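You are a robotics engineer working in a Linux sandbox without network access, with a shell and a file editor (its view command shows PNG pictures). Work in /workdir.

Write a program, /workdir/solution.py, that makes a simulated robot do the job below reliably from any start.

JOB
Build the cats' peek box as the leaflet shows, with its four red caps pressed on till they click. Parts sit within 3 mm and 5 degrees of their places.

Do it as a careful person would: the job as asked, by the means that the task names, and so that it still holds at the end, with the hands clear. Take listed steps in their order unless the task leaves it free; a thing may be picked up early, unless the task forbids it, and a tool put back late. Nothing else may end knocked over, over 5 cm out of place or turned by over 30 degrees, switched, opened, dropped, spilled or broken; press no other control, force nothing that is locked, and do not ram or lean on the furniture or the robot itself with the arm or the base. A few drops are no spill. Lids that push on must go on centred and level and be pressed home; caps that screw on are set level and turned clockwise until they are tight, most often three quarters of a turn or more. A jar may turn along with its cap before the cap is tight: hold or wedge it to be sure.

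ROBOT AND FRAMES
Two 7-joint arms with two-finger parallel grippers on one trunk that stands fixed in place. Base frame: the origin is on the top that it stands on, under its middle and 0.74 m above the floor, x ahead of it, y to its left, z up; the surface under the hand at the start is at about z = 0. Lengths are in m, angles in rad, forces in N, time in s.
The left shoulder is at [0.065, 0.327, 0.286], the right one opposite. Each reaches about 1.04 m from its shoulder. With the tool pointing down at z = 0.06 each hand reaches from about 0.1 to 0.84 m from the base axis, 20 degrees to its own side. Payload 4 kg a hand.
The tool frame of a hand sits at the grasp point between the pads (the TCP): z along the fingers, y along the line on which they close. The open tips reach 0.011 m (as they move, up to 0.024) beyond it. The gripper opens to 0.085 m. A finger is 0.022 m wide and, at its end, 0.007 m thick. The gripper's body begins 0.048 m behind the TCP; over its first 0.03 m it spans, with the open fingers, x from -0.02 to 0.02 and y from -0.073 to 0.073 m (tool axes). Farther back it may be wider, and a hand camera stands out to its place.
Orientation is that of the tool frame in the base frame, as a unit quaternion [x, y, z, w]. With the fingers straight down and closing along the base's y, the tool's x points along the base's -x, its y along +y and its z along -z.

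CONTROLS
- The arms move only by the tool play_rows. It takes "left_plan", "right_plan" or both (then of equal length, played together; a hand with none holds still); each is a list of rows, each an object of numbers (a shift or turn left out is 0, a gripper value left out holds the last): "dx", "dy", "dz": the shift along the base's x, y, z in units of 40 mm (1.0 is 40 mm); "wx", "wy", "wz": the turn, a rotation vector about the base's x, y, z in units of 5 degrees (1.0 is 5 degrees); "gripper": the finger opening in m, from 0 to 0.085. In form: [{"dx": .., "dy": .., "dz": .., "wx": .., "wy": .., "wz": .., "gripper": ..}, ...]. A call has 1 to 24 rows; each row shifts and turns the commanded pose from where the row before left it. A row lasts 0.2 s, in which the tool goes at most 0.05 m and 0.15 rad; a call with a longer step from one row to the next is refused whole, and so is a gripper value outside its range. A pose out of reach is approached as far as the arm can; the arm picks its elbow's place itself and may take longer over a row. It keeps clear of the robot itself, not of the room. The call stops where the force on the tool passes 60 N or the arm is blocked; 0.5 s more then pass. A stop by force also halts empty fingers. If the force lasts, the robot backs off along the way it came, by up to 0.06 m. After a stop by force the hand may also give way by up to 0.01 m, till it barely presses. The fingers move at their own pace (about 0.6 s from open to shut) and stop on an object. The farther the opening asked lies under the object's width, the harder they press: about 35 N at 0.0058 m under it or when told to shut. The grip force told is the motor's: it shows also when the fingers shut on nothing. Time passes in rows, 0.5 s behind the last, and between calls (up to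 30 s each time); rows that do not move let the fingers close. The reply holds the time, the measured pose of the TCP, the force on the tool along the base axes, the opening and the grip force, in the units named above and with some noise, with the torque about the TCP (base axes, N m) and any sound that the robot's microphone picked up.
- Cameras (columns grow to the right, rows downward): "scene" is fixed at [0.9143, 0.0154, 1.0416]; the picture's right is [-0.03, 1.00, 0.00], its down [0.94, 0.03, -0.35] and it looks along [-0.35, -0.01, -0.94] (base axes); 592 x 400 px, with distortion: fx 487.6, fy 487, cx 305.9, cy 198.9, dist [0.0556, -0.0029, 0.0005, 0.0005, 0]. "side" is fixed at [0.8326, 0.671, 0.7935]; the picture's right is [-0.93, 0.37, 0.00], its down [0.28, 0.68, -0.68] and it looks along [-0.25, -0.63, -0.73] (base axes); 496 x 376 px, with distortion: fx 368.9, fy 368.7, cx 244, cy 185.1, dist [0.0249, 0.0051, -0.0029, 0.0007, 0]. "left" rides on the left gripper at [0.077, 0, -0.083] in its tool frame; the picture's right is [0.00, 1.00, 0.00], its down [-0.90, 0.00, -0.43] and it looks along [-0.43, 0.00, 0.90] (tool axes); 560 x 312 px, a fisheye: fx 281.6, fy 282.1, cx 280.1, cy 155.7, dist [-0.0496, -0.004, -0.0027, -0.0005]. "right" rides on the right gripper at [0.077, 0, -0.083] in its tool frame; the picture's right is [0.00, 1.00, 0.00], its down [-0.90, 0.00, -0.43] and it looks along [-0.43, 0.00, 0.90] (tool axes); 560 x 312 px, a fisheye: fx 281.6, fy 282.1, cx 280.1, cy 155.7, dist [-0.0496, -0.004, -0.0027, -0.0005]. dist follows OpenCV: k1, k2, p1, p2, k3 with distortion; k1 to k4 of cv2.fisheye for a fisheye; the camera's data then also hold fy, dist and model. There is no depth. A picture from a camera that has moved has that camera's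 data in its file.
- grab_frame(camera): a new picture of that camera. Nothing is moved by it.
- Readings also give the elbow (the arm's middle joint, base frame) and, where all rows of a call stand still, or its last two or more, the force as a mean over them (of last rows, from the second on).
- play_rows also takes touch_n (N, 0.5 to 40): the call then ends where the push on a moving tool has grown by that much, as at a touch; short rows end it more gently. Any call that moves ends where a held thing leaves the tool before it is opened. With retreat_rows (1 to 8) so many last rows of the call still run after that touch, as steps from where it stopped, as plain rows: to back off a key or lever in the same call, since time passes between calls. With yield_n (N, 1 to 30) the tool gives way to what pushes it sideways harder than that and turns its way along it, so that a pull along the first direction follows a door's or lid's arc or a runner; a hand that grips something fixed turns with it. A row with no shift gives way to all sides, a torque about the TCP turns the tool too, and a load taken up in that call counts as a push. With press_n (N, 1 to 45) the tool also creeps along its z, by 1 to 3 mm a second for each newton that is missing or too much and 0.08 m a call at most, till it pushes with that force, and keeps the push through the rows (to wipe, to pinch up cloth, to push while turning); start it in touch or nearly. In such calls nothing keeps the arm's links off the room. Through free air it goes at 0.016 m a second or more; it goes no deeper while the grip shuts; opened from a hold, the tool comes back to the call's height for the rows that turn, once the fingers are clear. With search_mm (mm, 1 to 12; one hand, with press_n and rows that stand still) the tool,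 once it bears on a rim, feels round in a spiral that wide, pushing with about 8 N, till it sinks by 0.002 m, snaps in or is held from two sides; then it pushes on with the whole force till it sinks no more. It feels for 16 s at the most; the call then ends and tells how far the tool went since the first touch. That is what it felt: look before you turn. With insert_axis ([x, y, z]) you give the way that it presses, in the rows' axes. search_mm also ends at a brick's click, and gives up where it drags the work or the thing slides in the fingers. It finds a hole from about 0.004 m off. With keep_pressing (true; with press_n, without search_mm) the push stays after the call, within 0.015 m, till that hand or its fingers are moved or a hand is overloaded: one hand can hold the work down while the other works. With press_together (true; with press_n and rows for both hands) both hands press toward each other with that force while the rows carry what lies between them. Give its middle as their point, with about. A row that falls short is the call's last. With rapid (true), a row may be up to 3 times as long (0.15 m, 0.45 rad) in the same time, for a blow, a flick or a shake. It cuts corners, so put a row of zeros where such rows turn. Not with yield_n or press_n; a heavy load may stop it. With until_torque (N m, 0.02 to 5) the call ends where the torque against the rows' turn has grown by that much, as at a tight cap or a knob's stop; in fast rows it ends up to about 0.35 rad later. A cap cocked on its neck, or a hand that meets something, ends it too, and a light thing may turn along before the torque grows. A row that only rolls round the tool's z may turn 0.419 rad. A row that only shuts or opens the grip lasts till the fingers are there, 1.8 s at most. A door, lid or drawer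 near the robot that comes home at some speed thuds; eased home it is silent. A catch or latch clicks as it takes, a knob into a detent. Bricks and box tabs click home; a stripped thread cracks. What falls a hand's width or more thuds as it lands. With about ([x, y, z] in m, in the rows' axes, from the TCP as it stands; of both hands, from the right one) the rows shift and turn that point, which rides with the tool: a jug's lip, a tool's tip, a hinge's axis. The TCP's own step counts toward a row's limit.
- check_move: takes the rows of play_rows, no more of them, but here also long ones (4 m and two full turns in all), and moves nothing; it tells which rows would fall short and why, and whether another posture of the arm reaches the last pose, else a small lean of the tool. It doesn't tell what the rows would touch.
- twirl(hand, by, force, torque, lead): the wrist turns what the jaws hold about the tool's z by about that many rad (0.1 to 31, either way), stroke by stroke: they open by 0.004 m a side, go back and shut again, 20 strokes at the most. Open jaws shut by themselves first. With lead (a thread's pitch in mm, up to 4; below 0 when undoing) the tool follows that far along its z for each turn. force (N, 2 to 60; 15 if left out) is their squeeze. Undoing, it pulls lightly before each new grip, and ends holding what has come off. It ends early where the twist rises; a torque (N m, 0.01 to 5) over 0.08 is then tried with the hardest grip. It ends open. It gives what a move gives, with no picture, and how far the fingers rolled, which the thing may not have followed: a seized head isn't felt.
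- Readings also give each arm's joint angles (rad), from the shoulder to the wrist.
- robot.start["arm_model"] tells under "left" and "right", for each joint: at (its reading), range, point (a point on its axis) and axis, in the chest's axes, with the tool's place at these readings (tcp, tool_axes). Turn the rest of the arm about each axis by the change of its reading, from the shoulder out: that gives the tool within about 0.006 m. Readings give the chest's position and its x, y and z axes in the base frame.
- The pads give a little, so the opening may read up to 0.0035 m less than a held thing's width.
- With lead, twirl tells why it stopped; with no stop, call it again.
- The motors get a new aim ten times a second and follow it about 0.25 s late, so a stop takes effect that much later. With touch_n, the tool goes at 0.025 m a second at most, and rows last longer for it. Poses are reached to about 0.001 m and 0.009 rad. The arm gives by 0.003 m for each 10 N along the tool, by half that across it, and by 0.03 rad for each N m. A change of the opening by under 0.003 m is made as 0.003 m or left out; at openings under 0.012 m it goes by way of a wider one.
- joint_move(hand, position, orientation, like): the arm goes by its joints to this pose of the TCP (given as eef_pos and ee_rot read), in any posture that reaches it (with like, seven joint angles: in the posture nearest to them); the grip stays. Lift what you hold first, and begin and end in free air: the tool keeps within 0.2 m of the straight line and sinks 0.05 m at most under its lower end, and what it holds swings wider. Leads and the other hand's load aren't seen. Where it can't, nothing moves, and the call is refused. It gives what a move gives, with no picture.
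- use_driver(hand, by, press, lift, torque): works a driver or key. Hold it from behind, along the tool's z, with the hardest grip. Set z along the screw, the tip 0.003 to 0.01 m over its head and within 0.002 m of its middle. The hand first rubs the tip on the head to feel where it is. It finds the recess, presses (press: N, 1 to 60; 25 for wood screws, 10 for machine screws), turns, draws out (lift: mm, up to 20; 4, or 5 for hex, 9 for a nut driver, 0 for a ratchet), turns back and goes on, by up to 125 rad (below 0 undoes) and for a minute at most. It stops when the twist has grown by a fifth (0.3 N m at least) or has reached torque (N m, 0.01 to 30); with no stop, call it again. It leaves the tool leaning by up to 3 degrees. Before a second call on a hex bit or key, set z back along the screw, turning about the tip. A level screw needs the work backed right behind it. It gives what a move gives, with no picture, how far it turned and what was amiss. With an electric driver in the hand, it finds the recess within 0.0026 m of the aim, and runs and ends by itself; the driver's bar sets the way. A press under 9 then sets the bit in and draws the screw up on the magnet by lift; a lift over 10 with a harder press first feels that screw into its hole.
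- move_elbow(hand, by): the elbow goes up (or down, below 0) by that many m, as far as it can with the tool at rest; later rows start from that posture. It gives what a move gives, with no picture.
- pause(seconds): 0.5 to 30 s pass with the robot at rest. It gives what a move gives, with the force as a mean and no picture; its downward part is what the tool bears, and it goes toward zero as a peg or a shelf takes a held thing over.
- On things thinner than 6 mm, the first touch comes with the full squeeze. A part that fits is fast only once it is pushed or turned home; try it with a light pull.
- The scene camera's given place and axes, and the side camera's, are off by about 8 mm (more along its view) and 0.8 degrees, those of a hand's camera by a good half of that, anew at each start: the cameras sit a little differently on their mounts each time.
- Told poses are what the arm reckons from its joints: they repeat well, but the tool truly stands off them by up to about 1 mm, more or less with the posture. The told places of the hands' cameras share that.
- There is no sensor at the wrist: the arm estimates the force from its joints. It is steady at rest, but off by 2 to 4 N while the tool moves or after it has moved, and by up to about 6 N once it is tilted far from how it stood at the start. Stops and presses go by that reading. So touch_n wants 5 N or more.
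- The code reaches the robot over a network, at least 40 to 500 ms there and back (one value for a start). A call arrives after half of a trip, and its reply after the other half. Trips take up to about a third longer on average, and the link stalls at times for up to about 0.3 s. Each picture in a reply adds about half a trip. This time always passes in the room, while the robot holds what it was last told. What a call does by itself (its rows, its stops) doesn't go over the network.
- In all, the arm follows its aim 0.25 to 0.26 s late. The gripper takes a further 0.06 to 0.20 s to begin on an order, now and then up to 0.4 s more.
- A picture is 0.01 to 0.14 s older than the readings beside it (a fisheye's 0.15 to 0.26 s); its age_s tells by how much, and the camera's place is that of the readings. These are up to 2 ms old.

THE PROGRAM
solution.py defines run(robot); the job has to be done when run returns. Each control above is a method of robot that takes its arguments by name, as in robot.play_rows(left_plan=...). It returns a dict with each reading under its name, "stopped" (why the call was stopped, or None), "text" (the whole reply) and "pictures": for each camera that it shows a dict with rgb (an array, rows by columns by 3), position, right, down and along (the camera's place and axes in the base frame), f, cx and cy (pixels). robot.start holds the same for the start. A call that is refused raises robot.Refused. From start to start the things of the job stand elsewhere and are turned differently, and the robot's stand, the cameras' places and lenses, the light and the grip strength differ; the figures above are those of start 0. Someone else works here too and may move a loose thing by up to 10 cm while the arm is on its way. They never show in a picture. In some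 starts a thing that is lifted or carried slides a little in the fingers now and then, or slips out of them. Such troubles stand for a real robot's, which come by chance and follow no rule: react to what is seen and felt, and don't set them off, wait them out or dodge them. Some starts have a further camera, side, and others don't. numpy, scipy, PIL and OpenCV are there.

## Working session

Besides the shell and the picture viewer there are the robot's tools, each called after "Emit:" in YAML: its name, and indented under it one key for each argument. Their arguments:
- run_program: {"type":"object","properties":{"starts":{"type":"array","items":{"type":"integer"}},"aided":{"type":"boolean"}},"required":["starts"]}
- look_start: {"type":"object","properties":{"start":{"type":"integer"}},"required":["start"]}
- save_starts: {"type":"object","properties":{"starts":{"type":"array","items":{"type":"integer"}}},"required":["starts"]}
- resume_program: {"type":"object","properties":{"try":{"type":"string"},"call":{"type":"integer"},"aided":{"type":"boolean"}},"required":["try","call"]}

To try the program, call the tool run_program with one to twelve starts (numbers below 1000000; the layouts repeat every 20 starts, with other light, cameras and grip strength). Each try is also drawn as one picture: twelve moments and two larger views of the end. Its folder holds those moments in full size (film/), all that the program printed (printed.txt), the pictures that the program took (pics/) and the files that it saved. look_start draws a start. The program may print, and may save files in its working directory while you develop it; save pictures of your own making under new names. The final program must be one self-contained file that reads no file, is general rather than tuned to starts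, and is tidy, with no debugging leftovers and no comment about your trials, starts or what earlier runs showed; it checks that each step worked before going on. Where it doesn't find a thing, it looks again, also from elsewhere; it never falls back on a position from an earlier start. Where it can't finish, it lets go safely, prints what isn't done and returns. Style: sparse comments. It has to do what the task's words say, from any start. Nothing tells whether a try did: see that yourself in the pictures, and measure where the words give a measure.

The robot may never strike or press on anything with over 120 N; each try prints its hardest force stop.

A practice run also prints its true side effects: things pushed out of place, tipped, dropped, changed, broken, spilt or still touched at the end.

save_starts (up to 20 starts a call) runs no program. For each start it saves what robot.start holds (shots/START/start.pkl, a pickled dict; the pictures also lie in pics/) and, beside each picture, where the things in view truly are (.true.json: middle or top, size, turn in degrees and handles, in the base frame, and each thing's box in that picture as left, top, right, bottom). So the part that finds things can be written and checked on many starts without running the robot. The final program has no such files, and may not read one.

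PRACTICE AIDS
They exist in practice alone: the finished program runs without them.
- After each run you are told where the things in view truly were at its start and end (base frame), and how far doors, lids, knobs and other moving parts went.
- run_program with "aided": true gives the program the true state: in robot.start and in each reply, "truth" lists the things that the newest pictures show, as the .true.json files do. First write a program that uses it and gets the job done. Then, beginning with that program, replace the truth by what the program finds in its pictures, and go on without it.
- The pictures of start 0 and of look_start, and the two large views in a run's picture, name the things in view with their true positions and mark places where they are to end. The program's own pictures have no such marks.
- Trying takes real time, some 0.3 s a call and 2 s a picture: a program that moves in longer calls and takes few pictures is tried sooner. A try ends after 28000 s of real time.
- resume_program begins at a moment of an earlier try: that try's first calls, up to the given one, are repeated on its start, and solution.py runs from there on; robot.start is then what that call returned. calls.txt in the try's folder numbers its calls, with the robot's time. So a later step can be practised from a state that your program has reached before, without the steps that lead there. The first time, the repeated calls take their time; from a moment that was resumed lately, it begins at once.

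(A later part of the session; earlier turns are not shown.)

```bash
cd /workdir && cat src/g_find.py src/h_plan.py
```

```text
# ---------------------------------------------------------------- finding the parts

CREDIBLE, SURE = 0.54, 0.7
DISTRICTS = [(0.06, -0.45), (0.05, -0.22), (0.08, 0.02), (0.02, 0.28), (-0.08, -0.38), (0.06, 0.48)]
MOUNTING = sigma(5, 5, 5, 0.6, 0.6, 0.6)
ARM_ERROR = sigma(1.5, 1.5, 1.5, 0.25, 0.25, 0.25)
SEATED = 0.0022


def find_mat(views):
    """The pose of the mat, as the best match of a blue oblong, or None."""
    cell, best, found = 0.005, 0.15, None
    grid = np.stack(np.meshgrid(np.arange(-0.4, 0.4, cell), np.arange(-0.8, 0.8, cell), indexing='ij'), -1)
    grid = np.dstack([grid, np.full(grid.shape[:2], MAT_TOP)])
    size = np.round(BOARD.hi[1::-1] / cell).astype(int) * 2 + 1
    tints = [view.tint('blue') * view.open_sight() for view in views]
    for yaw in range(-20, 21):
        spots = apply(flat(0.52, 0, 0, yaw), grid)
        cells = [view.cells(view.project(spots)) for view in views]
        blue = (sum(tint[at] for tint, at in zip(tints, cells))
                / (sum(view.open_sight()[at] for view, at in zip(views, cells)) + 0.1))
        inner, outer = (cv2.boxFilter(blue, -1, tuple(size + rim), normalize=False) for rim in (0, 10))
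        score = (3 * inner - 2 * outer) / size.prod()
        if score.max() > best:
            best, found = score.max(), flat(*spots.reshape(-1, 3)[score.argmax(), :2], 0, yaw)
    return found


def lead(views, thing, scene):
    """By how much the pictures favour a thing's pose over its lookalikes."""
    merits = [merit(views, Thing(thing.shape, T), scene) for T in lookalikes(thing.shape, thing.local)]
    return merits[0] - max(merits[1:], default=-100)


def on_mat(T):
    return flat(T[0, 3], T[1, 3], MAT_TOP, math.degrees(math.atan2(T[1, 0], T[0, 0])))


def marker(spot):
    return Thing(CAP, pose((spot[0], spot[1], 0.025)))


class Lookout(Room):
    """Finds the parts, and keeps track of them."""

    def survey(self):
        for arm in self.arms:
            arm.slide(shifted(arm.aim, max(0, 0.34 - arm.aim[2, 3]) * EZ))
            arm.repose(tool_pose((0.47, arm.outward * 0.4, 0.34), arm.outward * 60))
        scene = View(self.robot.grab_frame(camera='scene')['pictures']['scene'])
        self.board = Thing(BOARD, self.locate_mat([scene]))
        self.limits = surroundings(self.board.local)
        views = self.calibrate()
        for spot in self.districts()[:4]:
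            views += self.look_round(marker(spot), 0.31, 3)
        self.board.local = self.locate_mat(views)
        fit(views, [self.board], {self.board: sigma(10, 10, 0.1, 0.05, 0.05, 1)}, self.things, (6, 5, 4, 3, 2, 1.5, 1))
        self.things.append(self.board)
        self.limits = surroundings(self.board.local)
        for shape, (x, y), reach in [(LID, (-0.065, -0.28), (0.15, 0.15)), *[(s, (0, 0.28), (0.2, 0.15)) for s in PANELS],
                                     (POST, (0.04, -0.2), (0.18, 0.4)), (CAP, (0.04, 0), (0.18, 0.5))]:
            for thing in self.candidates(views, shape, apply(self.board.local, np.array([[x, y, 0]]))[0], reach):
                if self.missing(shape) and self.has_room(thing):
                    self.things.append(thing)
            if shape is LONG_DIVIDER:
                self.adjust(views)
        for shape in SEATS:
            self.hunt(shape)

    def locate_mat(self, views):
        for spots in ((), (0.25, -0.25), (0.0,)):
            views += [view for y in spots for view in self.look_round(marker((0.55, y)), 0.36, 2)]
            found = find_mat(views)
            if found is not None:
                return found
        raise Setback('the mat is not to be seen')

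    def calibrate(self):
        """Finds the floor, and from it how the hands' cameras truly sit."""
        centre = self.board.centre()
        for distance in (0.25, 0.3):
            views = [view for arm in self.arms for view in self.look_round(marker(centre), distance, 4, [arm])]
            for T in search(views, FLOOR, centre, (0.15, 0.15), [self.board], count=3):
                self.floor = Thing(FLOOR, on_mat(T))
                for arm in self.arms:
                    arm.mount.local = np.eye(4)
                free = {self.floor: sigma(10, 10, 0.05, 0.02, 0.02, 3), **{arm.mount: MOUNTING for arm in self.arms}}
                fit(views, [self.floor], free, (), (12, 10, 8, 8, 6, 6, 4, 4, 3, 3, 2, 2, 1.5))
                self.things = [self.floor]
                self.adjust(views)
                if min(support([view], self.floor)[0] for view in views) > CREDIBLE:
                    return views
                for view in views:
                    view.local = np.eye(4)
        raise Setback('the floor is not to be seen')

    def adjust(self, views):
        """Makes the cameras' mounts and the things agree best with all the views."""
        free = {arm.mount: MOUNTING for arm in self.arms}
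        free.update({view: sigma(0.4, 0.4, 0.4, 0.06, 0.06, 0.06) for view in views})
        things = [t for t in self.things if t.shape is not BOARD]
        free.update({t: sigma(2, 2, 0.05 if t is self.floor else 1, 0.05, 0.05, 1) for t in things})
        fit(views, things, free, self.things, (2, 1.5, 1, 1, 0.8, 0.8))

    def districts(self):
        return list(apply(self.board.local, np.array([(x, y, 0) for x, y in DISTRICTS])))

    def missing(self, shape):
        return max(len(SEATS.get(shape, ())), 1) - sum(t.shape is shape for t in self.things)

    def has_room(self, thing):
        """Whether a thing would rest on something there, and not inside it."""
        others = Boxes.join([self.limits.pick([0])] + [t.shape.core.at(t.at()) for t in self.standing(thing)])
        inside = others.distance(apply(thing.local, thing.shape.filling)) < -MM
        return inside.mean() < 0.2 and thing.shape.hull.at(thing.local).gap(others) < 0.005

    def candidates(self, views, shape, centre, reach, tumbled=False, seeds=()):
        """The poses of a shape near a spot that the views bear out, best first."""
        scene = self.standing()
        count = 3 + 2 * self.missing(shape)
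        poses = [T for anyhow in {False, tumbled} for T in search(views, shape, centre, reach, scene, (), anyhow, count)]
        if shape is POST:
            poses += [T for T in (self.board.local @ seat(x, y, 10.5) for x, y in RACK)
                      if (abs(T[:2, 3] - centre[:2]) < reach).all()]
        things = [Thing(shape, T) for T in [*seeds, *poses]]
        things = [t for t in things if self.has_room(t) or t.local[2, 3] > 0]
        things = [t for t in things if refine(views, t, scene) > CREDIBLE and self.has_room(t)]
        return sorted(things, key=lambda t: -merit(views, t, scene))

    def inspect(self, thing, views):
        """Looks at a loose thing from near by till its pose is beyond doubt, adding to views; tells if it is there."""
        distance, searched = 0.17 + thing.shape.radius / 2, False
        for _ in range(7):
            near = [v for v in views if np.linalg.norm(v.eye()[:3, 3] - thing.centre()) < 1.6 * distance
                    and v.open_sight()[v.cells(v.project(thing.centre()))]]
            scene = self.standing(thing)
            if len(near) >= 2:
                trial = Thing(thing.shape, thing.local)
                share = refine(near, trial, scene)
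                if share < SURE and len(near) >= 3 and not searched:
                    self.things.remove(thing)
                    found = self.candidates(near, thing.shape, thing.centre(), (0.02, 0.02), True, [trial.local])
                    self.things.append(thing)
                    if not found:
                        return False
                    trial, share, searched = found[0], SURE, True
                if share > CREDIBLE:
                    thing.local = trial.local
                    if (share >= SURE or searched) and lead(near, thing, scene) > (15 if thing.shape is POST else 4):
                        return True
            views.append(self.look_at(thing, distance, near))
        return searched

    def hunt(self, shape, near=None):
        """Searches till all the parts of a shape are accounted for: round a spot first, and then all over."""
        for spot in [near] * 2 * (near is not None) + self.districts():
            if not self.missing(shape):
                return
            views = self.look_round(marker(spot), 0.26, 4)
            for thing in self.candidates(views, shape, np.array(spot), (0.15, 0.15), True):
                if self.missing(shape) and self.has_room(thing):
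                    self.things.append(thing)
                    if not self.inspect(thing, views):
                        self.things.remove(thing)

    def register(self, views, *without):
        """Lays the box on some views, with a little play for each arm's reckoning; gives its support."""
        things = [t for t in self.built() if t not in without]
        free = {self.floor: sigma(3, 3, 0.5, 0.05, 0.05, 1), **{view: ARM_ERROR for view in views}}
        fit(views, things, free, self.things, (4, 3, 2.2, 1.6, 1.2, 1, 0.8))
        return pooled_support(views, things, self.things)

    def sits(self, part, views):
        """Whether the views show a part of the box on its seat, or too little of it to doubt that."""
        trial, scene = Thing(part.shape, part.at()), self.standing(part)
        fit(views, [trial], {trial: sigma(2, 2, 3, 1, 1, 2)}, scene)
        share, seen = support(views, trial, scene)
        return seen < 12 or (share > CREDIBLE and misfit(part.shape, trial.local, part.at()) < SEATED
                             and lead(views, trial, scene) > -10)

    def review(self):
        """Looks the box over: finds it again if it has moved, and takes the parts that do not sit for loose ones."""
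        views = self.look_round(marker(self.floor.centre()), 0.27, 4)
        if self.register(views) < CREDIBLE:
            scene = [t for t in self.standing() if t not in self.built()]
            places = [T @ way for T in search(views, FLOOR, self.floor.centre(), (0.12, 0.12), scene, count=4)
                      for way in FLOOR.alike]
            tried = []
            for T in [self.floor.local] + [T for T in places if apart(T, self.floor.local)[1] < 90]:
                self.floor.local = on_mat(T)
                for view in views:
                    view.local = np.eye(4)
                tried.append((self.register(views), self.floor.local))
            self.floor.local = max(tried, key=lambda trial: trial[0])[1]
            self.register(views)
        for part in self.built():
            if part.shape in SEATS and not self.sits(part, views):
                part.parent, part.local = None, part.at()


# ---------------------------------------------------------------- choosing grasps

HAND_OVER_COST = 3.0
STAND_OFF = 0.05


def pinches(shape):
    """Ways to pinch a part: spot, closing axis, way in, width, the tips' depth past the spot (mm), and drawback."""
    if shape is POST:
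        for across, z, depth, pitch in itertools.product((EX, EY), (28, 42, 56), (4, 14), range(0, 360, 15)):
            yield (0, 0, z), across, turn(across, pitch) @ -EZ, 25.8, depth, (14 - depth) / 25 + (56 - z) / 200
    elif shape is CAP:
        for yaw, (z, depth), pitch in itertools.product(range(0, 180, 30), ((10, 7), (10, 3), (13, 4)), range(0, 360, 15)):
            across = turn(EZ, yaw) @ EX
            yield (0, 0, z), across, turn(across, pitch) @ -EZ, 23.8, depth, (z - depth - 3) / 8
    elif shape is LID:
        for yaw, pitch in itertools.product(range(0, 180, 30), range(-45, 46, 15)):
            across = turn(EZ, yaw) @ EX
            yield (0, 0, 20), across, turn(across, pitch) @ -EZ, 21.6, 10 - abs(pitch) / 15, 0
    else:
        end, _, height = shape.hi / MM
        for x in np.arange(-8, 9) * 10:
            for (z, way), pitch in itertools.product(((height - 9, -EZ), (9, EZ)), range(-45, 46, 15)):
                if abs(x) < end - 9:
                    yield (x, 0, z), EY, turn(EY, pitch) @ way, 5, 9, abs(pitch) / 100
            for way, depth in itertools.product((EY, -EY), (1.8, 7)):
                if abs(x) < end - 9:
                    yield (x, 0, height / 2), EZ, way, height, depth, 0.5 - depth / 20
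        for side, z, pitch in itertools.product((-1, 1), (10, height / 2, height - 10), range(-45, 46, 15)):
            yield (side * (end - 9), 0, z), EY, turn(EY, pitch) @ EX * -side, 5, 9, 0.3


@functools.cache
def grasps(shape):
    """Tool poses in a part's frame, the part's width between the pads, and each one's drawback."""
    rows = []
    for (spot, across, way, width, depth, cost), flip in itertools.product(pinches(shape), (1, -1)):
        G = pose(np.array(spot) * MM + way * (depth * MM - tip_reach(width * MM)),
                 np.column_stack([np.cross(flip * across, way), flip * across, way]))
        if gripper(width * MM).pick(slice(2, None)).at(G).gap(shape.core) > 2 * MM:
            off_centre = apply(inv(G), shape.middle[None])[0, 0]
            rows.append((G, width * MM, cost + 5 * abs(off_centre + 0.02) * (shape in PANELS)))
    return [np.array(column) for column in zip(*rows)]


def tightness(gaps, least=0.4 * MM):
    return np.where(gaps > least, 0.5 * (1 - gaps / 0.012) ** 2, np.inf)


def hardship(arm, tools, widths, obstacles):
    """How awkward it is to bring the fingers to each of these poses; infinite where it can't be done."""
    _, first, back = np.unique(np.c_[tools.reshape(-1, 16), widths].round(4) + 0, True, True, axis=0)
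    tools, widths = tools[first], widths[first]
    cost = sum(arm.strain(T) for T in (tools, backed(tools, STAND_OFF), shifted(tools, 0.09 * EZ))) / 3
    cost = np.where(leaning(tools) < 1.7, cost + 0.8 * leaning(tools) ** 2, np.inf)
    for failed in arm.failures:
        cost += 1.5 * np.exp(-(np.linalg.norm(tools[:, :3, 3] - failed[:3, 3], axis=1) / 0.02) ** 2
                             - (np.linalg.norm(tools[:, :3, :3] - failed[:3, :3], axis=(1, 2)) / 0.6) ** 2)
    obstacles = obstacles.pick(np.linalg.norm(obstacles.poses[:, :3, 3] - tools[0, :3, 3], axis=1)
                               < 0.45 + np.linalg.norm(obstacles.half, axis=1))
    for width in np.unique(widths):
        for slack, by in ((0, 0), (0.012, 0), (0.012, 0.015), (0.012, 0.033), (0.012, STAND_OFF)):
            which = np.flatnonzero(np.isfinite(cost) & (widths == width))
            if len(which):
                hand = gripper(width + slack)
                hand = hand.grown(0.003 * (np.arange(len(hand.half))[:, None] > 1))
                cost[which] += tightness(hand.at(backed(tools[which], by)).gap(obstacles, 0.012))
    return cost[back.ravel()]


class Plan:
    """Which hand takes a part and how; with a hand-over, which takes it from there and where."""

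    def __init__(self, cost, part, seat, holds, meeting=None):
        self.cost, self.part, self.seat, self.holds, self.meeting = cost, part, seat, holds, meeting


class Planner(Lookout):
    def pick_costs(self, part):
        poses, widths, costs = grasps(part.shape)
        return {arm: costs + hardship(arm, part.local @ poses, widths, self.obstacles(part)) for arm in self.arms}

    def seat_costs(self, shape, seat):
        """For each hand and grasp, the cost of filling a seat, and the best way round for the part to sit."""
        poses, widths, _ = grasps(shape)
        seats, result = seat @ np.array(shape.alike), {}
        tools = (self.floor.at() @ seats)[:, None] @ poses
        for arm in self.arms:
            cost = hardship(arm, tools.reshape(-1, 4, 4), np.tile(widths, len(seats)), self.obstacles())
            cost = cost.reshape(len(seats), -1)
            result[arm] = cost.min(0), seats[cost.argmin(0)]
        return result

    def plan(self, parts, seats):
        """The next move of the best pairing of parts and seats."""
        picks = [self.pick_costs(part) for part in parts]
        fills = [self.seat_costs(parts[0].shape, seat) for seat in seats]
        table = np.array([[min(min((pick[arm] + fill[arm][0]).min(),
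                                   pick[arm].min() + fill[self.other(arm)][0].min() + HAND_OVER_COST + 1, 50)
                               for arm in self.arms) for fill in fills] for pick in picks])
        pairs = sorted(zip(*optimize.linear_sum_assignment(table)), key=lambda pair: table[pair])
        for i, j in pairs + sorted(np.ndindex(table.shape), key=lambda pair: table[pair]):
            best = None
            for arm in self.arms:
                cost = picks[i][arm] + fills[j][arm][0]
                g = cost.argmin()
                if cost[g] < (best.cost if best else np.inf):
                    best = Plan(cost[g], parts[i], fills[j][arm][1][g], [(arm, g)])
            for arm in self.arms:
                best = self.plan_hand_over(parts[i], arm, picks[i][arm], *fills[j][self.other(arm)], best)
            if best:
                return best
        raise Setback(f'there is no way to take a {parts[0].shape.name}')

    def plan_hand_over(self, part, giver, pick, fill, seats, best):
        """A plan with a hand-over, if that beats the best one so far."""
        poses, widths, costs = grasps(part.shape)
        taker, fill, tried = self.other(giver), fill + costs, 0
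        for g in np.argsort(pick):
            bound = (best.cost if best else 50) - HAND_OVER_COST - pick[g]
            takes = np.flatnonzero(fill < bound)
            if not len(takes) or tried > 8:
                break
            cost = fill[takes]
            for width in np.unique(widths[takes]):
                which = widths[takes] == width
                for mine, theirs, by, least in ((0, 0, 0, 0.5), (0.016, 0, 0, 0.5), (0, 0.016, 0, 3), (0, 0.016, 0.02, 3)):
                    hands = gripper(width + theirs).at(backed(poses[takes[which]], by))
                    cost[which] += tightness(hands.gap(gripper(widths[g] + mine).at(poses[g]), 0.012), least * MM) / 2
            for k in np.argsort(cost)[:3]:
                if cost[k] < bound:
                    tried += 1
                    strain, meeting = self.meeting(part, giver, g, takes[k])
                    total = pick[g] + cost[k] + strain + HAND_OVER_COST
                    if total < (best.cost if best else np.inf):
                        best = Plan(total, part, seats[takes[k]], [(giver, g), (taker, takes[k])], meeting)
        return best

    def meeting(self, part, giver, first, second):
        """The cost of the best pose in the air for a part held by both hands, and that pose."""
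        shape, (poses, widths, _) = part.shape, grasps(part.shape)
        wrists = backed(poses[[first, second]], WRIST_TO_TCP)[:, :3, 3]
        across = swing(unit(wrists[0] - wrists[1]), giver.outward * EY)
        turns = [turn(EZ, yaw) @ turn(EY, spin) @ across for yaw in (-25, 0, 25) for spin in range(0, 360, 20)]
        spots = [(x, y, 0) for x in (0.44, 0.51, 0.58) for y in np.arange(-0.24, 0.35, 0.08)]
        T = placed(shape, np.repeat(spots, len(turns), 0), np.tile(turns, (len(spots), 1, 1)))
        T = T[np.maximum(leaning(T @ poses[first]), leaning(T @ poses[second])) < 1.75]
        if not len(T):
            return np.inf, None
        hands = [gripper(widths[g] + 0.02).at(poses[g]) for g in (first, second)]
        points = apply(T, Boxes.join([shape.hull, *hands]).dotted(0.04))
        T[:, 2, 3] += (Relief(self.obstacles(part), 0.03).at(points) + 0.03 - points[..., 2]).max(1)
        centres = middle(shape, T)
        over_box = (abs(apply(inv(self.floor.at()), centres)[:, :2]) < FLOOR.hi[:2] + 0.02).all(1)
        cost = 4 * centres[:, 2] + 0.4 * over_box + 0.5 * np.linalg.norm(centres - part.centre(), axis=1) - 0.6
        for arm, g in ((giver, first), (self.other(giver), second)):
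            for by in (0, 0.09):
                cost += arm.strain(backed(T @ poses[g], by)) / 2 + 0.05 * leaning(T @ poses[g]) ** 2
        return max(cost.min(), 0), T[cost.argmin()]
```

```bash
cd /workdir && cat src/i_job.py; cat dev/tail.py dev/lib.py dev/resume.py dev/show.py
```

```text
# ---------------------------------------------------------------- handling

DITHERS = np.array([(0, 0), (0, 0), (0, 0.6), (0, -0.6), (0.7, 0), (-0.7, 0), (0.8, 0.8), (-0.8, -0.8), (-0.8, 0.8),
                    (0.8, -0.8), (0, 1.4), (0, -1.4), (1.6, 0), (-1.6, 0)]) * MM


class Handler(Planner):
    """Takes parts, passes them from hand to hand, and puts them down."""

    def opening(self, part, tool, width):
        """The opening that leaves the fingers most room on both of their sides."""
        obstacles, way = self.obstacles(part), np.array([backed(tool, by) for by in (0, 0.015, 0.03, STAND_OFF)])
        options = np.minimum(width + np.array([0.026, 0.02, 0.015, 0.01]), WIDE_OPEN)
        return max(options, key=lambda w: np.minimum(gripper(w).at(way).gap(obstacles), (w - width) / 2).sum())

    def pick(self, part, arm, g):
        G, width = (column[g] for column in grasps(part.shape)[:2])
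        opening = self.opening(part, part.local @ G, width)
        self.travel(arm, backed(part.local @ G, STAND_OFF), opening)
        view, scene, before = self.snap(arm), self.standing(part), part.local
        fit([view], [part], {part: sigma(2, 2, 0.5, 0.3, 0.3, 1.5)}, scene)
        share, seen = support([view], part, scene)
        if share < 0.4 and seen > 15:
            part.local = before
            raise Setback(f'the {part.shape.name} is not where it was')
        goal = part.local @ G
        stopped = arm.slide(backed(goal, 0.025), touch_n=8)
        if not stopped:
            stopped = arm.steer(goal, 0.005, rest=1, touch_n=7)
        if apart(arm.at(), goal)[0] > 0.003:
            arm.slide(backed(arm.aim, STAND_OFF))
            raise Setback(f'the fingers could not get round the {part.shape.name}')
        if stopped:
            arm.slide(backed(arm.aim, 0.5 * MM))
        self.take(arm, part, G, width, opening)
        up = part.at(self.tools())[:3, 2] * np.sign(part.at(self.tools())[2, 2])
        self.check(arm, arm.slide(shifted(arm.aim, 0.018 * (up if up[2] > 0.9 else EZ)), 0.006, touch_n=15))

    def take(self, arm, part, G, width, opening):
        arm.set_grip(0)
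        if not arm.holds(width):
            arm.set_grip(opening)
            arm.slide(backed(arm.aim, STAND_OFF))
            raise Setback(f'the fingers missed the {part.shape.name}')
        arm.held, arm.grip = part, arm.width()
        part.parent, part.local = arm.side, inv(G)

    def release(self, arm):
        part, arm.held = arm.held, None
        part.parent, part.local = None, part.at(self.tools())
        arm.set_grip(self.opening(part, arm.at(), arm.grip))
        arm.slide(backed(arm.aim, STAND_OFF), 0.017, rest=2)

    def hand_over(self, part, meeting, taker, g):
        giver = self.other(taker)
        G, width = (column[g] for column in grasps(part.shape)[:2])
        self.park(taker)
        self.travel(giver, meeting @ inv(part.local))
        self.travel(taker, backed(part.at(self.tools()) @ G, 0.09), width + 0.018)
        for by in (0.04, 0):
            view = self.snap(taker)
            self.gauge(giver, [self.snap(giver), view])
            goal = view.told @ view.mount.local @ inv(view.eye()) @ part.at(self.tools()) @ G
            stopped = taker.steer(backed(goal, by), 0.005, rest=2, touch_n=8)
            if stopped or not giver.holds(giver.grip):
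                taker.slide(backed(taker.aim, 0.08))
                self.check(giver, stopped)
        self.take(taker, part, G, width, width + 0.018)
        giver.held = None
        giver.set_grip(giver.grip + 0.018)
        giver.slide(backed(giver.aim, 0.09), 0.02)
        self.park(giver)
        self.check(taker)

    def gauge(self, arm, views, box=False):
        """Measures how a part sits in a hand, and with box where that stands, both as this hand reckons."""
        part = arm.held
        play = sigma(3, 0.5, 4, 0.4, 3, 0.4) if part.shape in (POST, *PANELS) else sigma(3, 0.5, 4, 1.5, 3, 2)
        free = {part: play, **{view: ARM_ERROR for view in views if view.side != arm.side}}
        things = [part] + self.built() * box
        if box:
            self.floor.local = on_mat(self.floor.local)
            free[self.floor] = sigma(3, 3, 1, 0.15, 0.15, 1)
        fit(views, things, free, self.things, (5, 4, 3, 2.2, 1.6, 1.2, 1, 0.8, 0.8))
        if support(views, part, self.things)[0] < CREDIBLE:
            jolts = RANDOM.normal(size=(5000, 6)) * sigma(5, 0.3, 6, 0.3, 12, 0.3)
            guesses = np.array([pose(jolt[:3], rot(jolt[3:])) for jolt in jolts]) @ part.local
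            scores = EdgeField(views, self.standing()).scores(part.shape, views[0].tools[arm.side] @ guesses, 2.0, 90)
            trials = [Thing(part.shape, T, arm.side)
                      for T in (part.local, *guesses[distinct(part.shape, guesses, scores, 5, 0.004)])]
            for trial in trials[1:]:
                fit(views, [trial], {trial: play}, self.standing())
            part.local = max(trials, key=lambda trial: support(views, trial, self.standing())[0]).local
            fit(views, things, free, self.things)
        if box and pooled_support(views, self.built(), self.things) < 0.45:
            raise Setback('the box is not as it was')

    def set_down(self, arm):
        """Lowers what a hand holds on to free ground, and lets go of it there."""
        self.check(arm)
        spots = np.c_[DETOURS, np.full(len(DETOURS), arm.aim[2, 3])]
        tools = np.array([pose(spot, arm.aim[:3, :3]) for spot in spots])
        points = apply(tools, self.bulk(arm).dotted(0.025))
        tools[:, 2, 3] += (Relief(self.obstacles(), CLEARANCE).at(points) - points[..., 2]).max(1)
        cost = arm.strain(tools) + 50 * tools[:, 2, 3] + np.linalg.norm(spots - arm.aim[:3, 3], axis=1)
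        goal = tools[cost.argmin()]
        self.travel(arm, shifted(goal, CLEARANCE * EZ))
        arm.slide(shifted(goal, -0.02 * EZ), 0.003, touch_n=6)
        self.release(arm)


# ---------------------------------------------------------------- fitting a part

class Fitting:
    """Brings a held part down on to its seat, watched by both hands' cameras."""

    def __init__(self, job, arm, seat):
        self.job, self.arm, self.part, self.seat = job, arm, arm.held, seat
        self.cameras = [arm]

    def place(self):
        return self.job.floor.at() @ self.seat

    def goal(self, height, aside=(0, 0)):
        return shifted(self.place() @ pose(np.r_[aside, 0]), height * EZ) @ inv(self.part.local)

    def heights(self):
        """How high each corner of the part is over its place."""
        marks = self.part.shape.marks
        return (apply(self.part.at(self.job.tools()), marks) - apply(self.place(), marks))[:, 2]

    def measure(self):
        self.job.check(self.arm)
        self.job.gauge(self.arm, [self.job.snap(arm) for arm in self.cameras], box=True)

    def lower(self, height, aside=(0, 0), step=0.002, force=6):
        stopped = self.arm.steer(self.goal(height, aside), step, rest=2, touch_n=force)
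        self.job.check(self.arm)
        return stopped

    def carry_out(self):
        job, arm, shape = self.job, self.arm, self.part.shape
        gates = np.array(GATES[shape]) * MM
        hover = gates[0] + 0.018
        job.travel(arm, self.goal(hover))
        views = [job.snap(arm)]
        with contextlib.suppress(Setback):
            views.append(job.look_at(self.part, 0.19 + shape.radius / 3, views, [job.other(arm)], hover))
            self.cameras.append(job.other(arm))
        job.gauge(arm, views, box=True)
        self.lower(gates[0] + 0.009, step=0.005)
        self.measure()
        for gate in gates:
            self.thread(gate)
        if shape is not CAP:
            self.send_home()

    def thread(self, gate):
        """Passes the height where the part has to thread in; where it catches, lifts it and aims anew."""
        drift = np.zeros(2)
        for dither in DITHERS:
            for over, step in ((0.006, 0.004), (0.0025, 0.003), (-0.005, 0.002)):
                if self.heights().max() > gate + over and self.lower(gate + over, dither + drift, step):
                    break
            self.measure()
            heights = self.heights()
            if heights.max() < gate - 0.002:
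                return
            if np.ptp(heights) > 0.002:
                drift = 0.8 * MM * unit(-(heights - heights.mean()) @ self.part.shape.marks[:, :2])
            self.job.check(self.arm, self.arm.slide(shifted(self.arm.aim, (gate + 0.009 - heights.mean()) * EZ), 0.005))
        raise Setback(f'the {self.part.shape.name} does not go in')

    def send_home(self):
        for force in (6, 10, 16):
            if self.heights().max() > 0.0012:
                self.lower(-0.0005 * force, force=force, step=0.003)
                self.measure()
            if np.ptp(self.heights()) > 0.006:
                break
        if self.heights().mean() > 0.003:
            raise Setback(f'the {self.part.shape.name} does not go home')


# ---------------------------------------------------------------- the job

class Job(Handler):
    def open_seats(self, shape):
        taken = [middle(shape, t.local) for t in self.built() if t.shape is shape]
        return [s for s in SEATS[shape] if all(np.linalg.norm(middle(shape, s) - spot) > 0.02 for spot in taken)]

    def undone(self):
        return [shape for shape in SEATS if self.open_seats(shape)]

    def build(self):
        self.survey()
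        self.known, setbacks, lost, doubtful = set(), 0, None, False
        while self.undone() and setbacks < 8:
            try:
                for arm in self.arms:
                    if arm.held:
                        self.set_down(arm)
                if doubtful:
                    self.review()
                if lost:
                    self.hunt(lost.shape, lost.near)
                lost, doubtful = None, False
                self.add(self.undone()[0])
                setbacks = 0
            except Setback as setback:
                print('Setback:', setback)
                self.known.clear()
                setbacks, doubtful = setbacks + 1, True
                lost = setback if isinstance(setback, Lost) else lost

    def add(self, shape):
        """Fits one more part of a shape."""
        self.hunt(shape)
        views = []
        for part in self.loose(shape):
            if part not in self.known and not self.inspect(part, views):
                self.things.remove(part)
                raise Lost(shape, part.centre())
            self.known.add(part)
            for seat in self.open_seats(shape):
                if misfit(shape, part.local, self.floor.at() @ seat) < SEATED:
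                    part.parent, part.local = self.floor, seat
                    return
        if not self.loose(shape):
            raise Setback(f'no {shape.name} is to be found')
        plan = self.plan(self.loose(shape), self.open_seats(shape))
        part, (arm, g) = plan.part, plan.holds[0]
        with self.attempt(arm, part.local @ grasps(shape)[0][g]):
            self.pick(part, arm, g)
            if plan.meeting is not None:
                self.hand_over(part, plan.meeting, *plan.holds[1])
        arm = plan.holds[-1][0]
        fitting = Fitting(self, arm, plan.seat)
        with self.attempt(arm, fitting.goal(0)):
            fitting.carry_out()
        self.release(arm)
        if shape is CAP:
            self.press(arm, plan.seat)
        self.confirm(part, plan.seat)

    @contextlib.contextmanager
    def attempt(self, arm, tool):
        """Notes a hand's pose where it leads to a setback, so that the next plan prefers another."""
        try:
            yield
        except Setback as setback:
            if not isinstance(setback, Lost):
                arm.failures.append(tool)
            raise

    def confirm(self, part, seat):
        views = [self.snap(arm) for arm in self.arms]
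        part.parent, part.local = self.floor, seat
        self.register(views, part)
        if not self.sits(part, views):
            part.parent, part.local = None, part.at()
            self.known.discard(part)

    def press(self, arm, seat):
        top = apply(self.floor.at() @ seat, CAP.hi[None] * EZ)[0]
        tools = np.array([pose(top - R[:, 2] * tip_reach(0), R) for R in LOOKS])
        cost = arm.strain(shifted(tools, 0.03 * EZ)) + 4 * leaning(tools) + [apart(T, arm.aim)[1] / 200 for T in tools]
        goal = tools[cost.argmin()]
        self.travel(arm, shifted(goal, 0.025 * EZ), 0)
        arm.steer(shifted(goal, -0.003 * EZ), 0.004, touch_n=6)
        arm.play([], rest=10, press_n=45, insert_axis=[0, 0, -1])
        arm.slide(shifted(goal, STAND_OFF * EZ), 0.02, grip=0.045, rest=2)


def run(robot):
    job = Job(robot)
    try:
        job.build()
    except Setback as setback:
        print('Stopped:', setback)
    for arm in job.arms:
        with contextlib.suppress(Setback):
            if arm.held:
                job.set_down(arm)
            job.park(arm)
    print('Not done:', [shape.name for shape in job.undone()])


# ======== dev instrumentation ========
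import pickle, time, traceback, resource
np.set_printoptions(precision=2, suppress=True, linewidth=200)
LOG = open('log.txt', 'w'); REC = open('rec.pkl', 'wb'); DUMP = open('dump.pkl', 'wb')
class G: origin = None; n = 0; clock = 0; truth = None; job = None; k = 0; t0 = time.process_time()
_print = print
def log(*a): _print(f'[{G.n} {G.clock:.0f}]', *a, file=LOG, flush=True)
def print(*a): log('PRINT', *a)
def mmdeg(d): return np.r_[d[:3] * 1000, np.degrees(d[3:])]
def brief(T):
    return f'{np.round(T[:3,3]*1000).astype(int)} z{np.round(T[:3,2],2)} yaw{math.degrees(math.atan2(T[1,0],T[0,0])):.0f}'
class Proxy:
    def __init__(s, r): s.r = r; s.start = r.start; s.Refused = r.Refused; s.rec('start', r.start)
    def rec(s, name, r):
        q = dict(r)
        if q.get('pictures'): q['pictures'] = {c: {k: v for k, v in p.items() if k != 'rgb'} for c, p in q['pictures'].items()}
        pickle.dump((name, G.n, q), REC); REC.flush()
    def __getattr__(s, name):
        def f(**k):
            try: r = getattr(s.r, name)(**k)
            except s.r.Refused as e: log('REFUSED', name, e); s.rec(name, {'refused': str(e)}); raise
            G.n += 1; G.clock = r.get('clock', G.clock); s.rec(name, r)
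            if r.get('truth'): G.truth = r['truth']
            for p in (r.get('pictures') or {}).values(): p['n'] = G.n
            if name == 'check_move':
                if 'fall short' in r['text']: log('check', r['text'][:260].replace('\n', ' '))
            elif name != 'grab_frame':
                extra = [l for l in r['text'].split('\n') if not l.startswith(('left', 'right', 'chest', 'clock', 'truth'))]
                extra = [e.split('; the commanded')[0].replace('the force on the tool changed by as much as was asked', 'touch')[:200] for e in extra]
                if extra or name != 'play_rows': log('   ', name, *extra)
            return r
        return f
_vi = View.__init__
def _view_init(s, picture, *a): _vi(s, picture, *a); s.n = picture.get('n')
View.__init__ = _view_init
def dump(tag, views):
    J = G.job; G.k += 1
    things = [(t.shape.name, t.local, t.parent if not isinstance(t.parent, Thing) else 'floor') for t in J.things]
    pickle.dump(dict(k=G.k, tag=tag, n=G.n, things=things, truth=G.truth,
                     views=[(v.n, v.side, v.mount.local, v.local, v.tools, v.robot_boxes.poses, v.robot_boxes.half) for v in views],
                     origin=G.origin, arms=[(a.mount.local, a.camera, a.aim, a.grip) for a in J.arms]), DUMP); DUMP.flush()
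    return f'#{G.k}'
def wrap(cls, name):
    def deco(after):
        old = getattr(cls, name)
        def new(*a, **k): return after(old, *a, **k)
        setattr(cls, name, new)
    return deco
def true_gap(t):
    c = [(np.array(x['centre']) - t.centre(G.job.tools()), x) for x in G.truth or [] if x['name'].endswith(t.shape.name)]
    if not c: return ''
    d, x = min(c, key=lambda d: np.linalg.norm(d[0])); return f"true{np.round(d*1000,1)} yaw{x['yaw']} tilt{x['tilt']}"
@wrap(Job, 'survey')
def _(old, s):
    old(s); log('survey done cpu', round(time.process_time() - G.t0), 'mounts', *[mmdeg(offset(a.mount.local, np.eye(4))) for a in s.arms], dump('survey', []))
    for t in s.things: log('   ', t.shape.name, brief(t.at()))
@wrap(Job, 'adjust')
def _(old, s, views):
    old(s, views); log('adjust', np.array([support([v], s.floor, s.things)[0] for v in views[:8]]), dump('adjust', views))
@wrap(Job, 'candidates')
def _(old, s, views, shape, *a):
    r = old(s, views, shape, *a); log('cand', shape.name, [(round(support(views, t, s.standing())[0], 2), np.round(t.centre() * 1000).astype(int).tolist()) for t in r[:7]].__repr__().replace('np.float64', ''), dump('cand', views)); return r
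@wrap(Job, 'inspect')
def _(old, s, t, views):
    n = len(views); r = old(s, t, views)
    log('inspect', t.shape.name, r, f'+{len(views)-n}', round(support(views, t, s.standing())[0], 2), round(lead(views, t, s.standing())), brief(t.local), true_gap(t), dump('inspect', views)); return r
@wrap(Job, 'plan')
def _(old, s, parts, seats):
    t = time.process_time(); p = old(s, parts, seats); P, W, C = grasps(p.part.shape)
    log('PLAN', p.part.shape.name, round(p.cost, 2), brief(p.part.local), 'seat', np.round(p.seat[:3, 3] * 1000), *[f'{a.side} {brief(P[g])}' for a, g in p.holds],
        'lean', round(math.degrees(leaning(p.part.local @ P[p.holds[0][1]]))), round(math.degrees(leaning(s.floor.at() @ p.seat @ P[p.holds[-1][1]]))), 'cpu', round(time.process_time() - t, 1), dump('plan', []))
    G.seat = p.seat; return p
@wrap(Job, 'take')
def _(old, s, arm, part, Gp, *a):
    log('take', arm.side, 'err', mmdeg(offset(arm.at(), part.at(s.tools()) @ Gp)), true_gap(part))
    try: old(s, arm, part, Gp, *a)
    finally: log('   width', arm.read('grip_width'), arm.read('grip_force'), arm.read('contact_force'))
    G.nominal = part.local
def seat_err(s, arm): return mmdeg(offset(arm.held.at(s.tools()), s.floor.at() @ G.seat))
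@wrap(Job, 'gauge')
def _(old, s, arm, views, box=False):
    f = s.floor.local.copy()
    try: old(s, arm, views, box)
    finally: log('gauge', np.array([support([v], arm.held, s.things)[0] for v in views] + [pooled_support(views, s.built(), s.things)]), 'inhand', mmdeg(offset(arm.held.local, G.nominal)).round(1), 'floor', mmdeg(offset(s.floor.local, f))[[0, 1, 2, 5]].round(1),
        'obs', mmdeg(offset(views[-1].local, np.eye(4)))[:3].round(1), 'err', seat_err(s, arm).round(1) if box else '', dump('gauge', views))
@wrap(Fitting, 'lower')
def _(old, s, h, *a, **k):
    r = old(s, h, *a, **k); log('      lower', round(h * 1000, 1), np.round(np.array(a[0]) * 1000, 1) if a else '', seat_err(s.job, s.arm).round(1), s.arm.read('contact_force')); return r
@wrap(Fitting, 'thread')
def _(old, s, gate):
    n = G.k
    try: old(s, gate)
    finally: log('THREAD', s.part.shape.name, round(gate * 1000), 'tries', G.k - n)
@wrap(Job, 'sits')
def _(old, s, part, views):
    r = old(s, part, views); t, scene = Thing(part.shape, part.at()), s.standing(part); fit(views, [t], {t: sigma(2, 2, 3, 1, 1, 2)}, scene)
    log('sits', part.shape.name, r, mmdeg(offset(t.local, part.at())).round(1), 'misfit', round(misfit(part.shape, t.local, part.at()) * 1000, 1), np.array(support(views, t, scene)), 'lead', round(lead(views, t, scene)), true_gap(part), dump('sits', views)); return r
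@wrap(Job, 'register')
def _(old, s, views, *a):
    f = s.floor.local.copy(); r = old(s, views, *a); log('register', round(r, 2), mmdeg(offset(s.floor.local, f))[[0, 1, 2, 5]].round(1)); return r
@wrap(Job, 'press')
def _(old, s, arm, seat):
    _play = Arm.play
    def spy(a, *x, **k):
        r = _play(a, *x, **k); log('   press at', ((apply(a.at(), tip_reach(0) * EZ[None])[0] - (s.floor.at() @ seat)[:3, 3]) * 1000).round(1), a.read('contact_force'), r and r[:60]); return r
    Arm.play = spy
    try: return old(s, arm, seat)
    finally: Arm.play = _play
for _name in ('add', 'review', 'set_down', 'hand_over', 'hunt'):
    def _mk(name):
        @wrap(Job, name)
        def _(old, s, *a):
            if name != 'hunt' or s.missing(a[0]): log('==', name, getattr(a[0], 'name', '') if a else '', dump(name, []))
            return old(s, *a)
    _mk(_name)
_ji = Job.__init__
def _job_init(s, r): G.job = s; _ji(s, r)
Job.__init__ = _job_init
_run = run
def run(robot):
    try: _run(Proxy(robot))
    except Exception: log(traceback.format_exc()); _print('CRASH')
    log('END cpu', round(time.process_time() - G.t0), 'MB', resource.getrusage(0).ru_maxrss // 1024)
import pickle,glob,sys,os,time
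for f in sorted(glob.glob('/workdir/src/*.py')): exec(compile(open(f).read(),f,'exec'))
sys.path.insert(0,'/workdir/dev')
from mont import mont
np.set_printoptions(precision=2,suppress=True,linewidth=170)
TOLD={'left':pose((0.07683,-0.00097,-0.0833),rot(np.radians([-20,-19.98,88.33]))),'right':pose((0.07575,-0.00035,-0.08225),rot(np.radians([-20,-19.98,88.33])))}
def fingers(w):
    h=w/2*1000; t=(-0.0335+math.sqrt(0.0575**2-(w/2-0.0055)**2))*1000
    return Boxes.spans(*[b for s in (-1,1) for b in ((-12.5,12.5,s*(h-1),s*(h+9),t-40,t+1),(-21,21,s*(h-1),s*(h+33),t-80,t-36))])
def mkview(f,mounts):
    r=pickle.load(open(f,'rb')); side,p=list(r['pictures'].items())[0]
    v=View(p,side,mounts[side]); T=v.told@inv(TOLD[side]); v.tools={side:T}
    v.robot_boxes=fingers(r['last'][side+'_grip_width'] if 'last' in r else 0.085).at(T); v.name=os.path.basename(f)[:-4]; v.truth=r.get('truth')
    return v
def draw(v,things,scene=(),s=2,box=None):
    im=cv2.resize(v.rgb.astype(np.uint8)[:,:,::-1],None,fx=s,fy=s,interpolation=cv2.INTER_CUBIC); im=np.ascontiguousarray(im); allp=[]
    for si in sightings([v],things,scene):
        gap,trust,uv,n,q=si.match(1.0); allp.append(uv)
        for p,g,t in zip(uv,gap,trust):
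            c=(0,255,0) if t>0.4 and abs(g)<0.6 else (0,255,255) if t>0.4 else (255,0,255)
            cv2.circle(im,tuple(np.round(((p+0.5)*s-0.5)*16).astype(int)),10 if s<3 else 16,c,-1,cv2.LINE_AA,4)
    if box:
        c=v.project(box[0][None])[0] if box[0] is not None else np.concatenate(allp).mean(0)
        c=((c+.5)*s).astype(int); w,h=box[1]*s//2,box[2]*s//2
        im=np.pad(im,((2000,2000),(2000,2000),(0,0)))[2000+c[1]-h:2000+c[1]+h,2000+c[0]-w:2000+c[0]+w].copy()
    cv2.putText(im,getattr(v,'name',''),(4,16),0,0.55,(0,255,0),1)
    return im
def mmdeg(d): return np.r_[d[:3]*1000,np.degrees(d[3:])]
def ortho(v,o,u,w,hu,hv,res=0.00025,grid=0.01,gain=1):
    a=np.arange(-hu,hu,res);b=np.arange(-hv,hv,res)
    X=np.array(o)+a[None,:,None]*np.array(u)+b[:,None,None]*np.array(w)
    m=v.project(X).astype(np.float32)
    im=np.clip(cv2.remap(v.rgb[:,:,::-1].copy(),m[...,0],m[...,1],cv2.INTER_CUBIC)*gain,0,255).astype(np.uint8)
    for g in np.arange(-50,51)*grid:
        for h in np.arange(-50,51)*grid:
            cv2.circle(im,(int(round((g+hu)/res)),int(round((h+hv)/res))),2 if (abs(g)<1e-6 or abs(h)<1e-6) else 1,(255,0,255),-1)
    cv2.putText(im,getattr(v,'name',''),(4,16),0,0.55,(0,255,0),1)
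    return im
SH={'peek box floor':FLOOR,'peek box lid':LID,'corner post':POST,'post cap':CAP,'long wall':LONG_WALL,'short wall':SHORT_WALL,'long divider':LONG_DIVIDER,'short divider':SHORT_DIVIDER}
def gt(s):
    D=pickle.load(open('/workdir/dev/gt.pkl','rb'))[s]; mounts={k:Mount() for k in D['mounts']}
    for k in mounts: mounts[k].local=D['mounts'][k]
    views=[]
    for n,j in D['jit'].items():
        v=mkview(f'/workdir/runs/009_start{s}/{n}.pkl',mounts); v.local=j; views.append(v)
    return views,[Thing(SH[n],T) for n,T,t in D['things']],Thing(BOARD,flat(D['fx']+.03,D['fy']-.004,0))
STARTS=(101,103,106,109,111,113,115,116)
import json
def loads(f):
    out=[]
    with open(f,'rb') as h:
        while True:
            try: out.append(pickle.load(h))
            except Exception: return out
BYNAME={s.name:s for s in (*SH.values(),BOARD)}
class Run:
    def __init__(s,name):
        s.dir=glob.glob(f'/workdir/runs/{name}*')[0]; s.D={d['k']:d for d in loads(s.dir+'/dump.pkl')}; s.R={n:(nm,r) for nm,n,r in loads(s.dir+'/rec.pkl')}
    def pic(s,n,side):
        p=dict(s.R[n][1]['pictures'][side]); files=sorted((f for f in glob.glob(s.dir+'/pics/*.png') if int(os.path.basename(f).split('_')[0])),key=lambda f:int(os.path.basename(f).split('_')[0]))
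        grabs=[m for m in sorted(s.R) if s.R[m][0]=='grab_frame']; f=files[grabs.index(n)-len(grabs)]; assert side in f and len(files)==len(grabs),(len(files),len(grabs))
        p['rgb']=cv2.imread(f)[:,:,::-1]; return p
    def state(s,k):
        d=s.D[k]; things=[Thing(BYNAME[n],T,p) for n,T,p in d['things']]
        floor=next((t for t in things if t.shape is FLOOR),None)
        for t in things:
            if t.parent=='floor': t.parent=floor
        views=[]
        for n,side,m,l,tools,bp,bh in d['views']:
            mt=Mount(); mt.local=m; v=View(s.pic(n,side),side,mt); v.local=l; v.tools=tools; v.robot_boxes=Boxes(bp,bh); v.name=f'#{k} {n} {side}'; views.append(v)
        return views,things
def job(R,k):
    class Fake:
        class Refused(Exception): pass
    d=R.D[k]; r=Fake(); o=d.get('origin') or R.R[0][1]; r.start={**o,'pictures':{c:{**p,'rgb':np.zeros((4,4,3))} for c,p in o['pictures'].items()}}
    J=Job(r); n=max(m for m in R.R if m<=d['n'] and R.R[m][0] not in('grab_frame','check_move')); J.readings=dict(R.R[n][1])
    views,J.things=R.state(k); J.floor=next(t for t in J.things if t.shape is FLOOR); J.board=next(t for t in J.things if t.shape is BOARD); J.limits=surroundings(J.board.local)
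    for a,(m,c,aim,grip) in zip(J.arms,d['arms']):
        a.mount.local,a.camera,a.aim,a.grip=m,c,aim,grip; a.held=next((t for t in J.things if t.parent==a.side),None)
    return J,views
def put(J,a,T,w=None):
    a.aim=T; J.readings[a.side+'_eef_pos']=T[:3,3]; J.readings[a.side+'_ee_rot']=Rotation.from_matrix(T[:3,:3]).as_quat()
    if w is not None: J.readings[a.side+'_grip_width']=w
# resume.py RUN k [experiment.py] : builds a solution.py that restores dump k of RUN (resume at the last moving call before it)
import base64,zlib
exec(open('/workdir/dev/lib.py').read())
R=Run(sys.argv[1]); d=R.D[int(sys.argv[2])]
n=max(m for m in R.R if m<=d['n'] and R.R[m][0] not in('grab_frame','check_move'))
start={k:v for k,v in R.R[0][1].items() if k not in('truth','text')}
if d.get('origin'): start=d['origin']
blob=base64.b85encode(zlib.compress(pickle.dumps((start,{k:v for k,v in d.items() if k not in('views','truth','origin')})))).decode()
src=''.join(open(f).read() for f in sorted(glob.glob('/workdir/src/*.py')))+open('/workdir/dev/tail.py').read()
src+=f'''
import base64,zlib
ORIGIN,STATE=pickle.loads(zlib.decompress(base64.b85decode({blob!r})))
def _restored(s,r):
    G.job=s; now=r.start; G.origin=ORIGIN
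    r.start={{**ORIGIN,'pictures':{{c:{{**p,'rgb':np.zeros((4,4,3))}} for c,p in ORIGIN['pictures'].items()}}}}
    _ji(s,r); s.readings=now
    names={{x.name:x for x in (FLOOR,BOARD,*SEATS)}}
    s.things=[Thing(names[n],T,p) for n,T,p in STATE['things']]
    s.floor=next(t for t in s.things if t.shape is FLOOR); s.board=next(t for t in s.things if t.shape is BOARD); s.limits=surroundings(s.board.local)
    for t in s.things:
        if t.parent=='floor': t.parent=s.floor
    for a,(m,c,aim,grip) in zip(s.arms,STATE['arms']):
        a.mount.local,a.camera,a.aim,a.grip=m,c,aim,grip
        a.held=next((t for t in s.things if t.parent==a.side),None)
        if a.held: G.nominal=a.held.local
    for k,v in STATE.get('extra',{{}}).items(): setattr(s,k,v)
Job.__init__=_restored
Job.survey=lambda s: None
'''
if len(sys.argv)>3: src+=open(sys.argv[3]).read()
open('/workdir/solution.py','w').write(src); compile(src,'s','exec')
base=len(open(R.dir+'/calls.txt').readlines())-max(R.R)
print('resume',os.path.basename(R.dir),'call',n+base)
# show.py RUN k[,k..] [scale] [raw] : overlays of dumps
exec(open('/workdir/dev/lib.py').read())
R=Run(sys.argv[1]); sc=int(sys.argv[3]) if len(sys.argv)>3 else 1; ims=[]
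for k in map(int,sys.argv[2].split(',')):
    views,things=R.state(k)
    for v in views[-6:]: ims.append(draw(v,[] if 'raw' in sys.argv else [t for t in things if t.shape is not BOARD],things,sc))
mont(ims,cols=2 if sc>1 or len(ims)<5 else 3)
```

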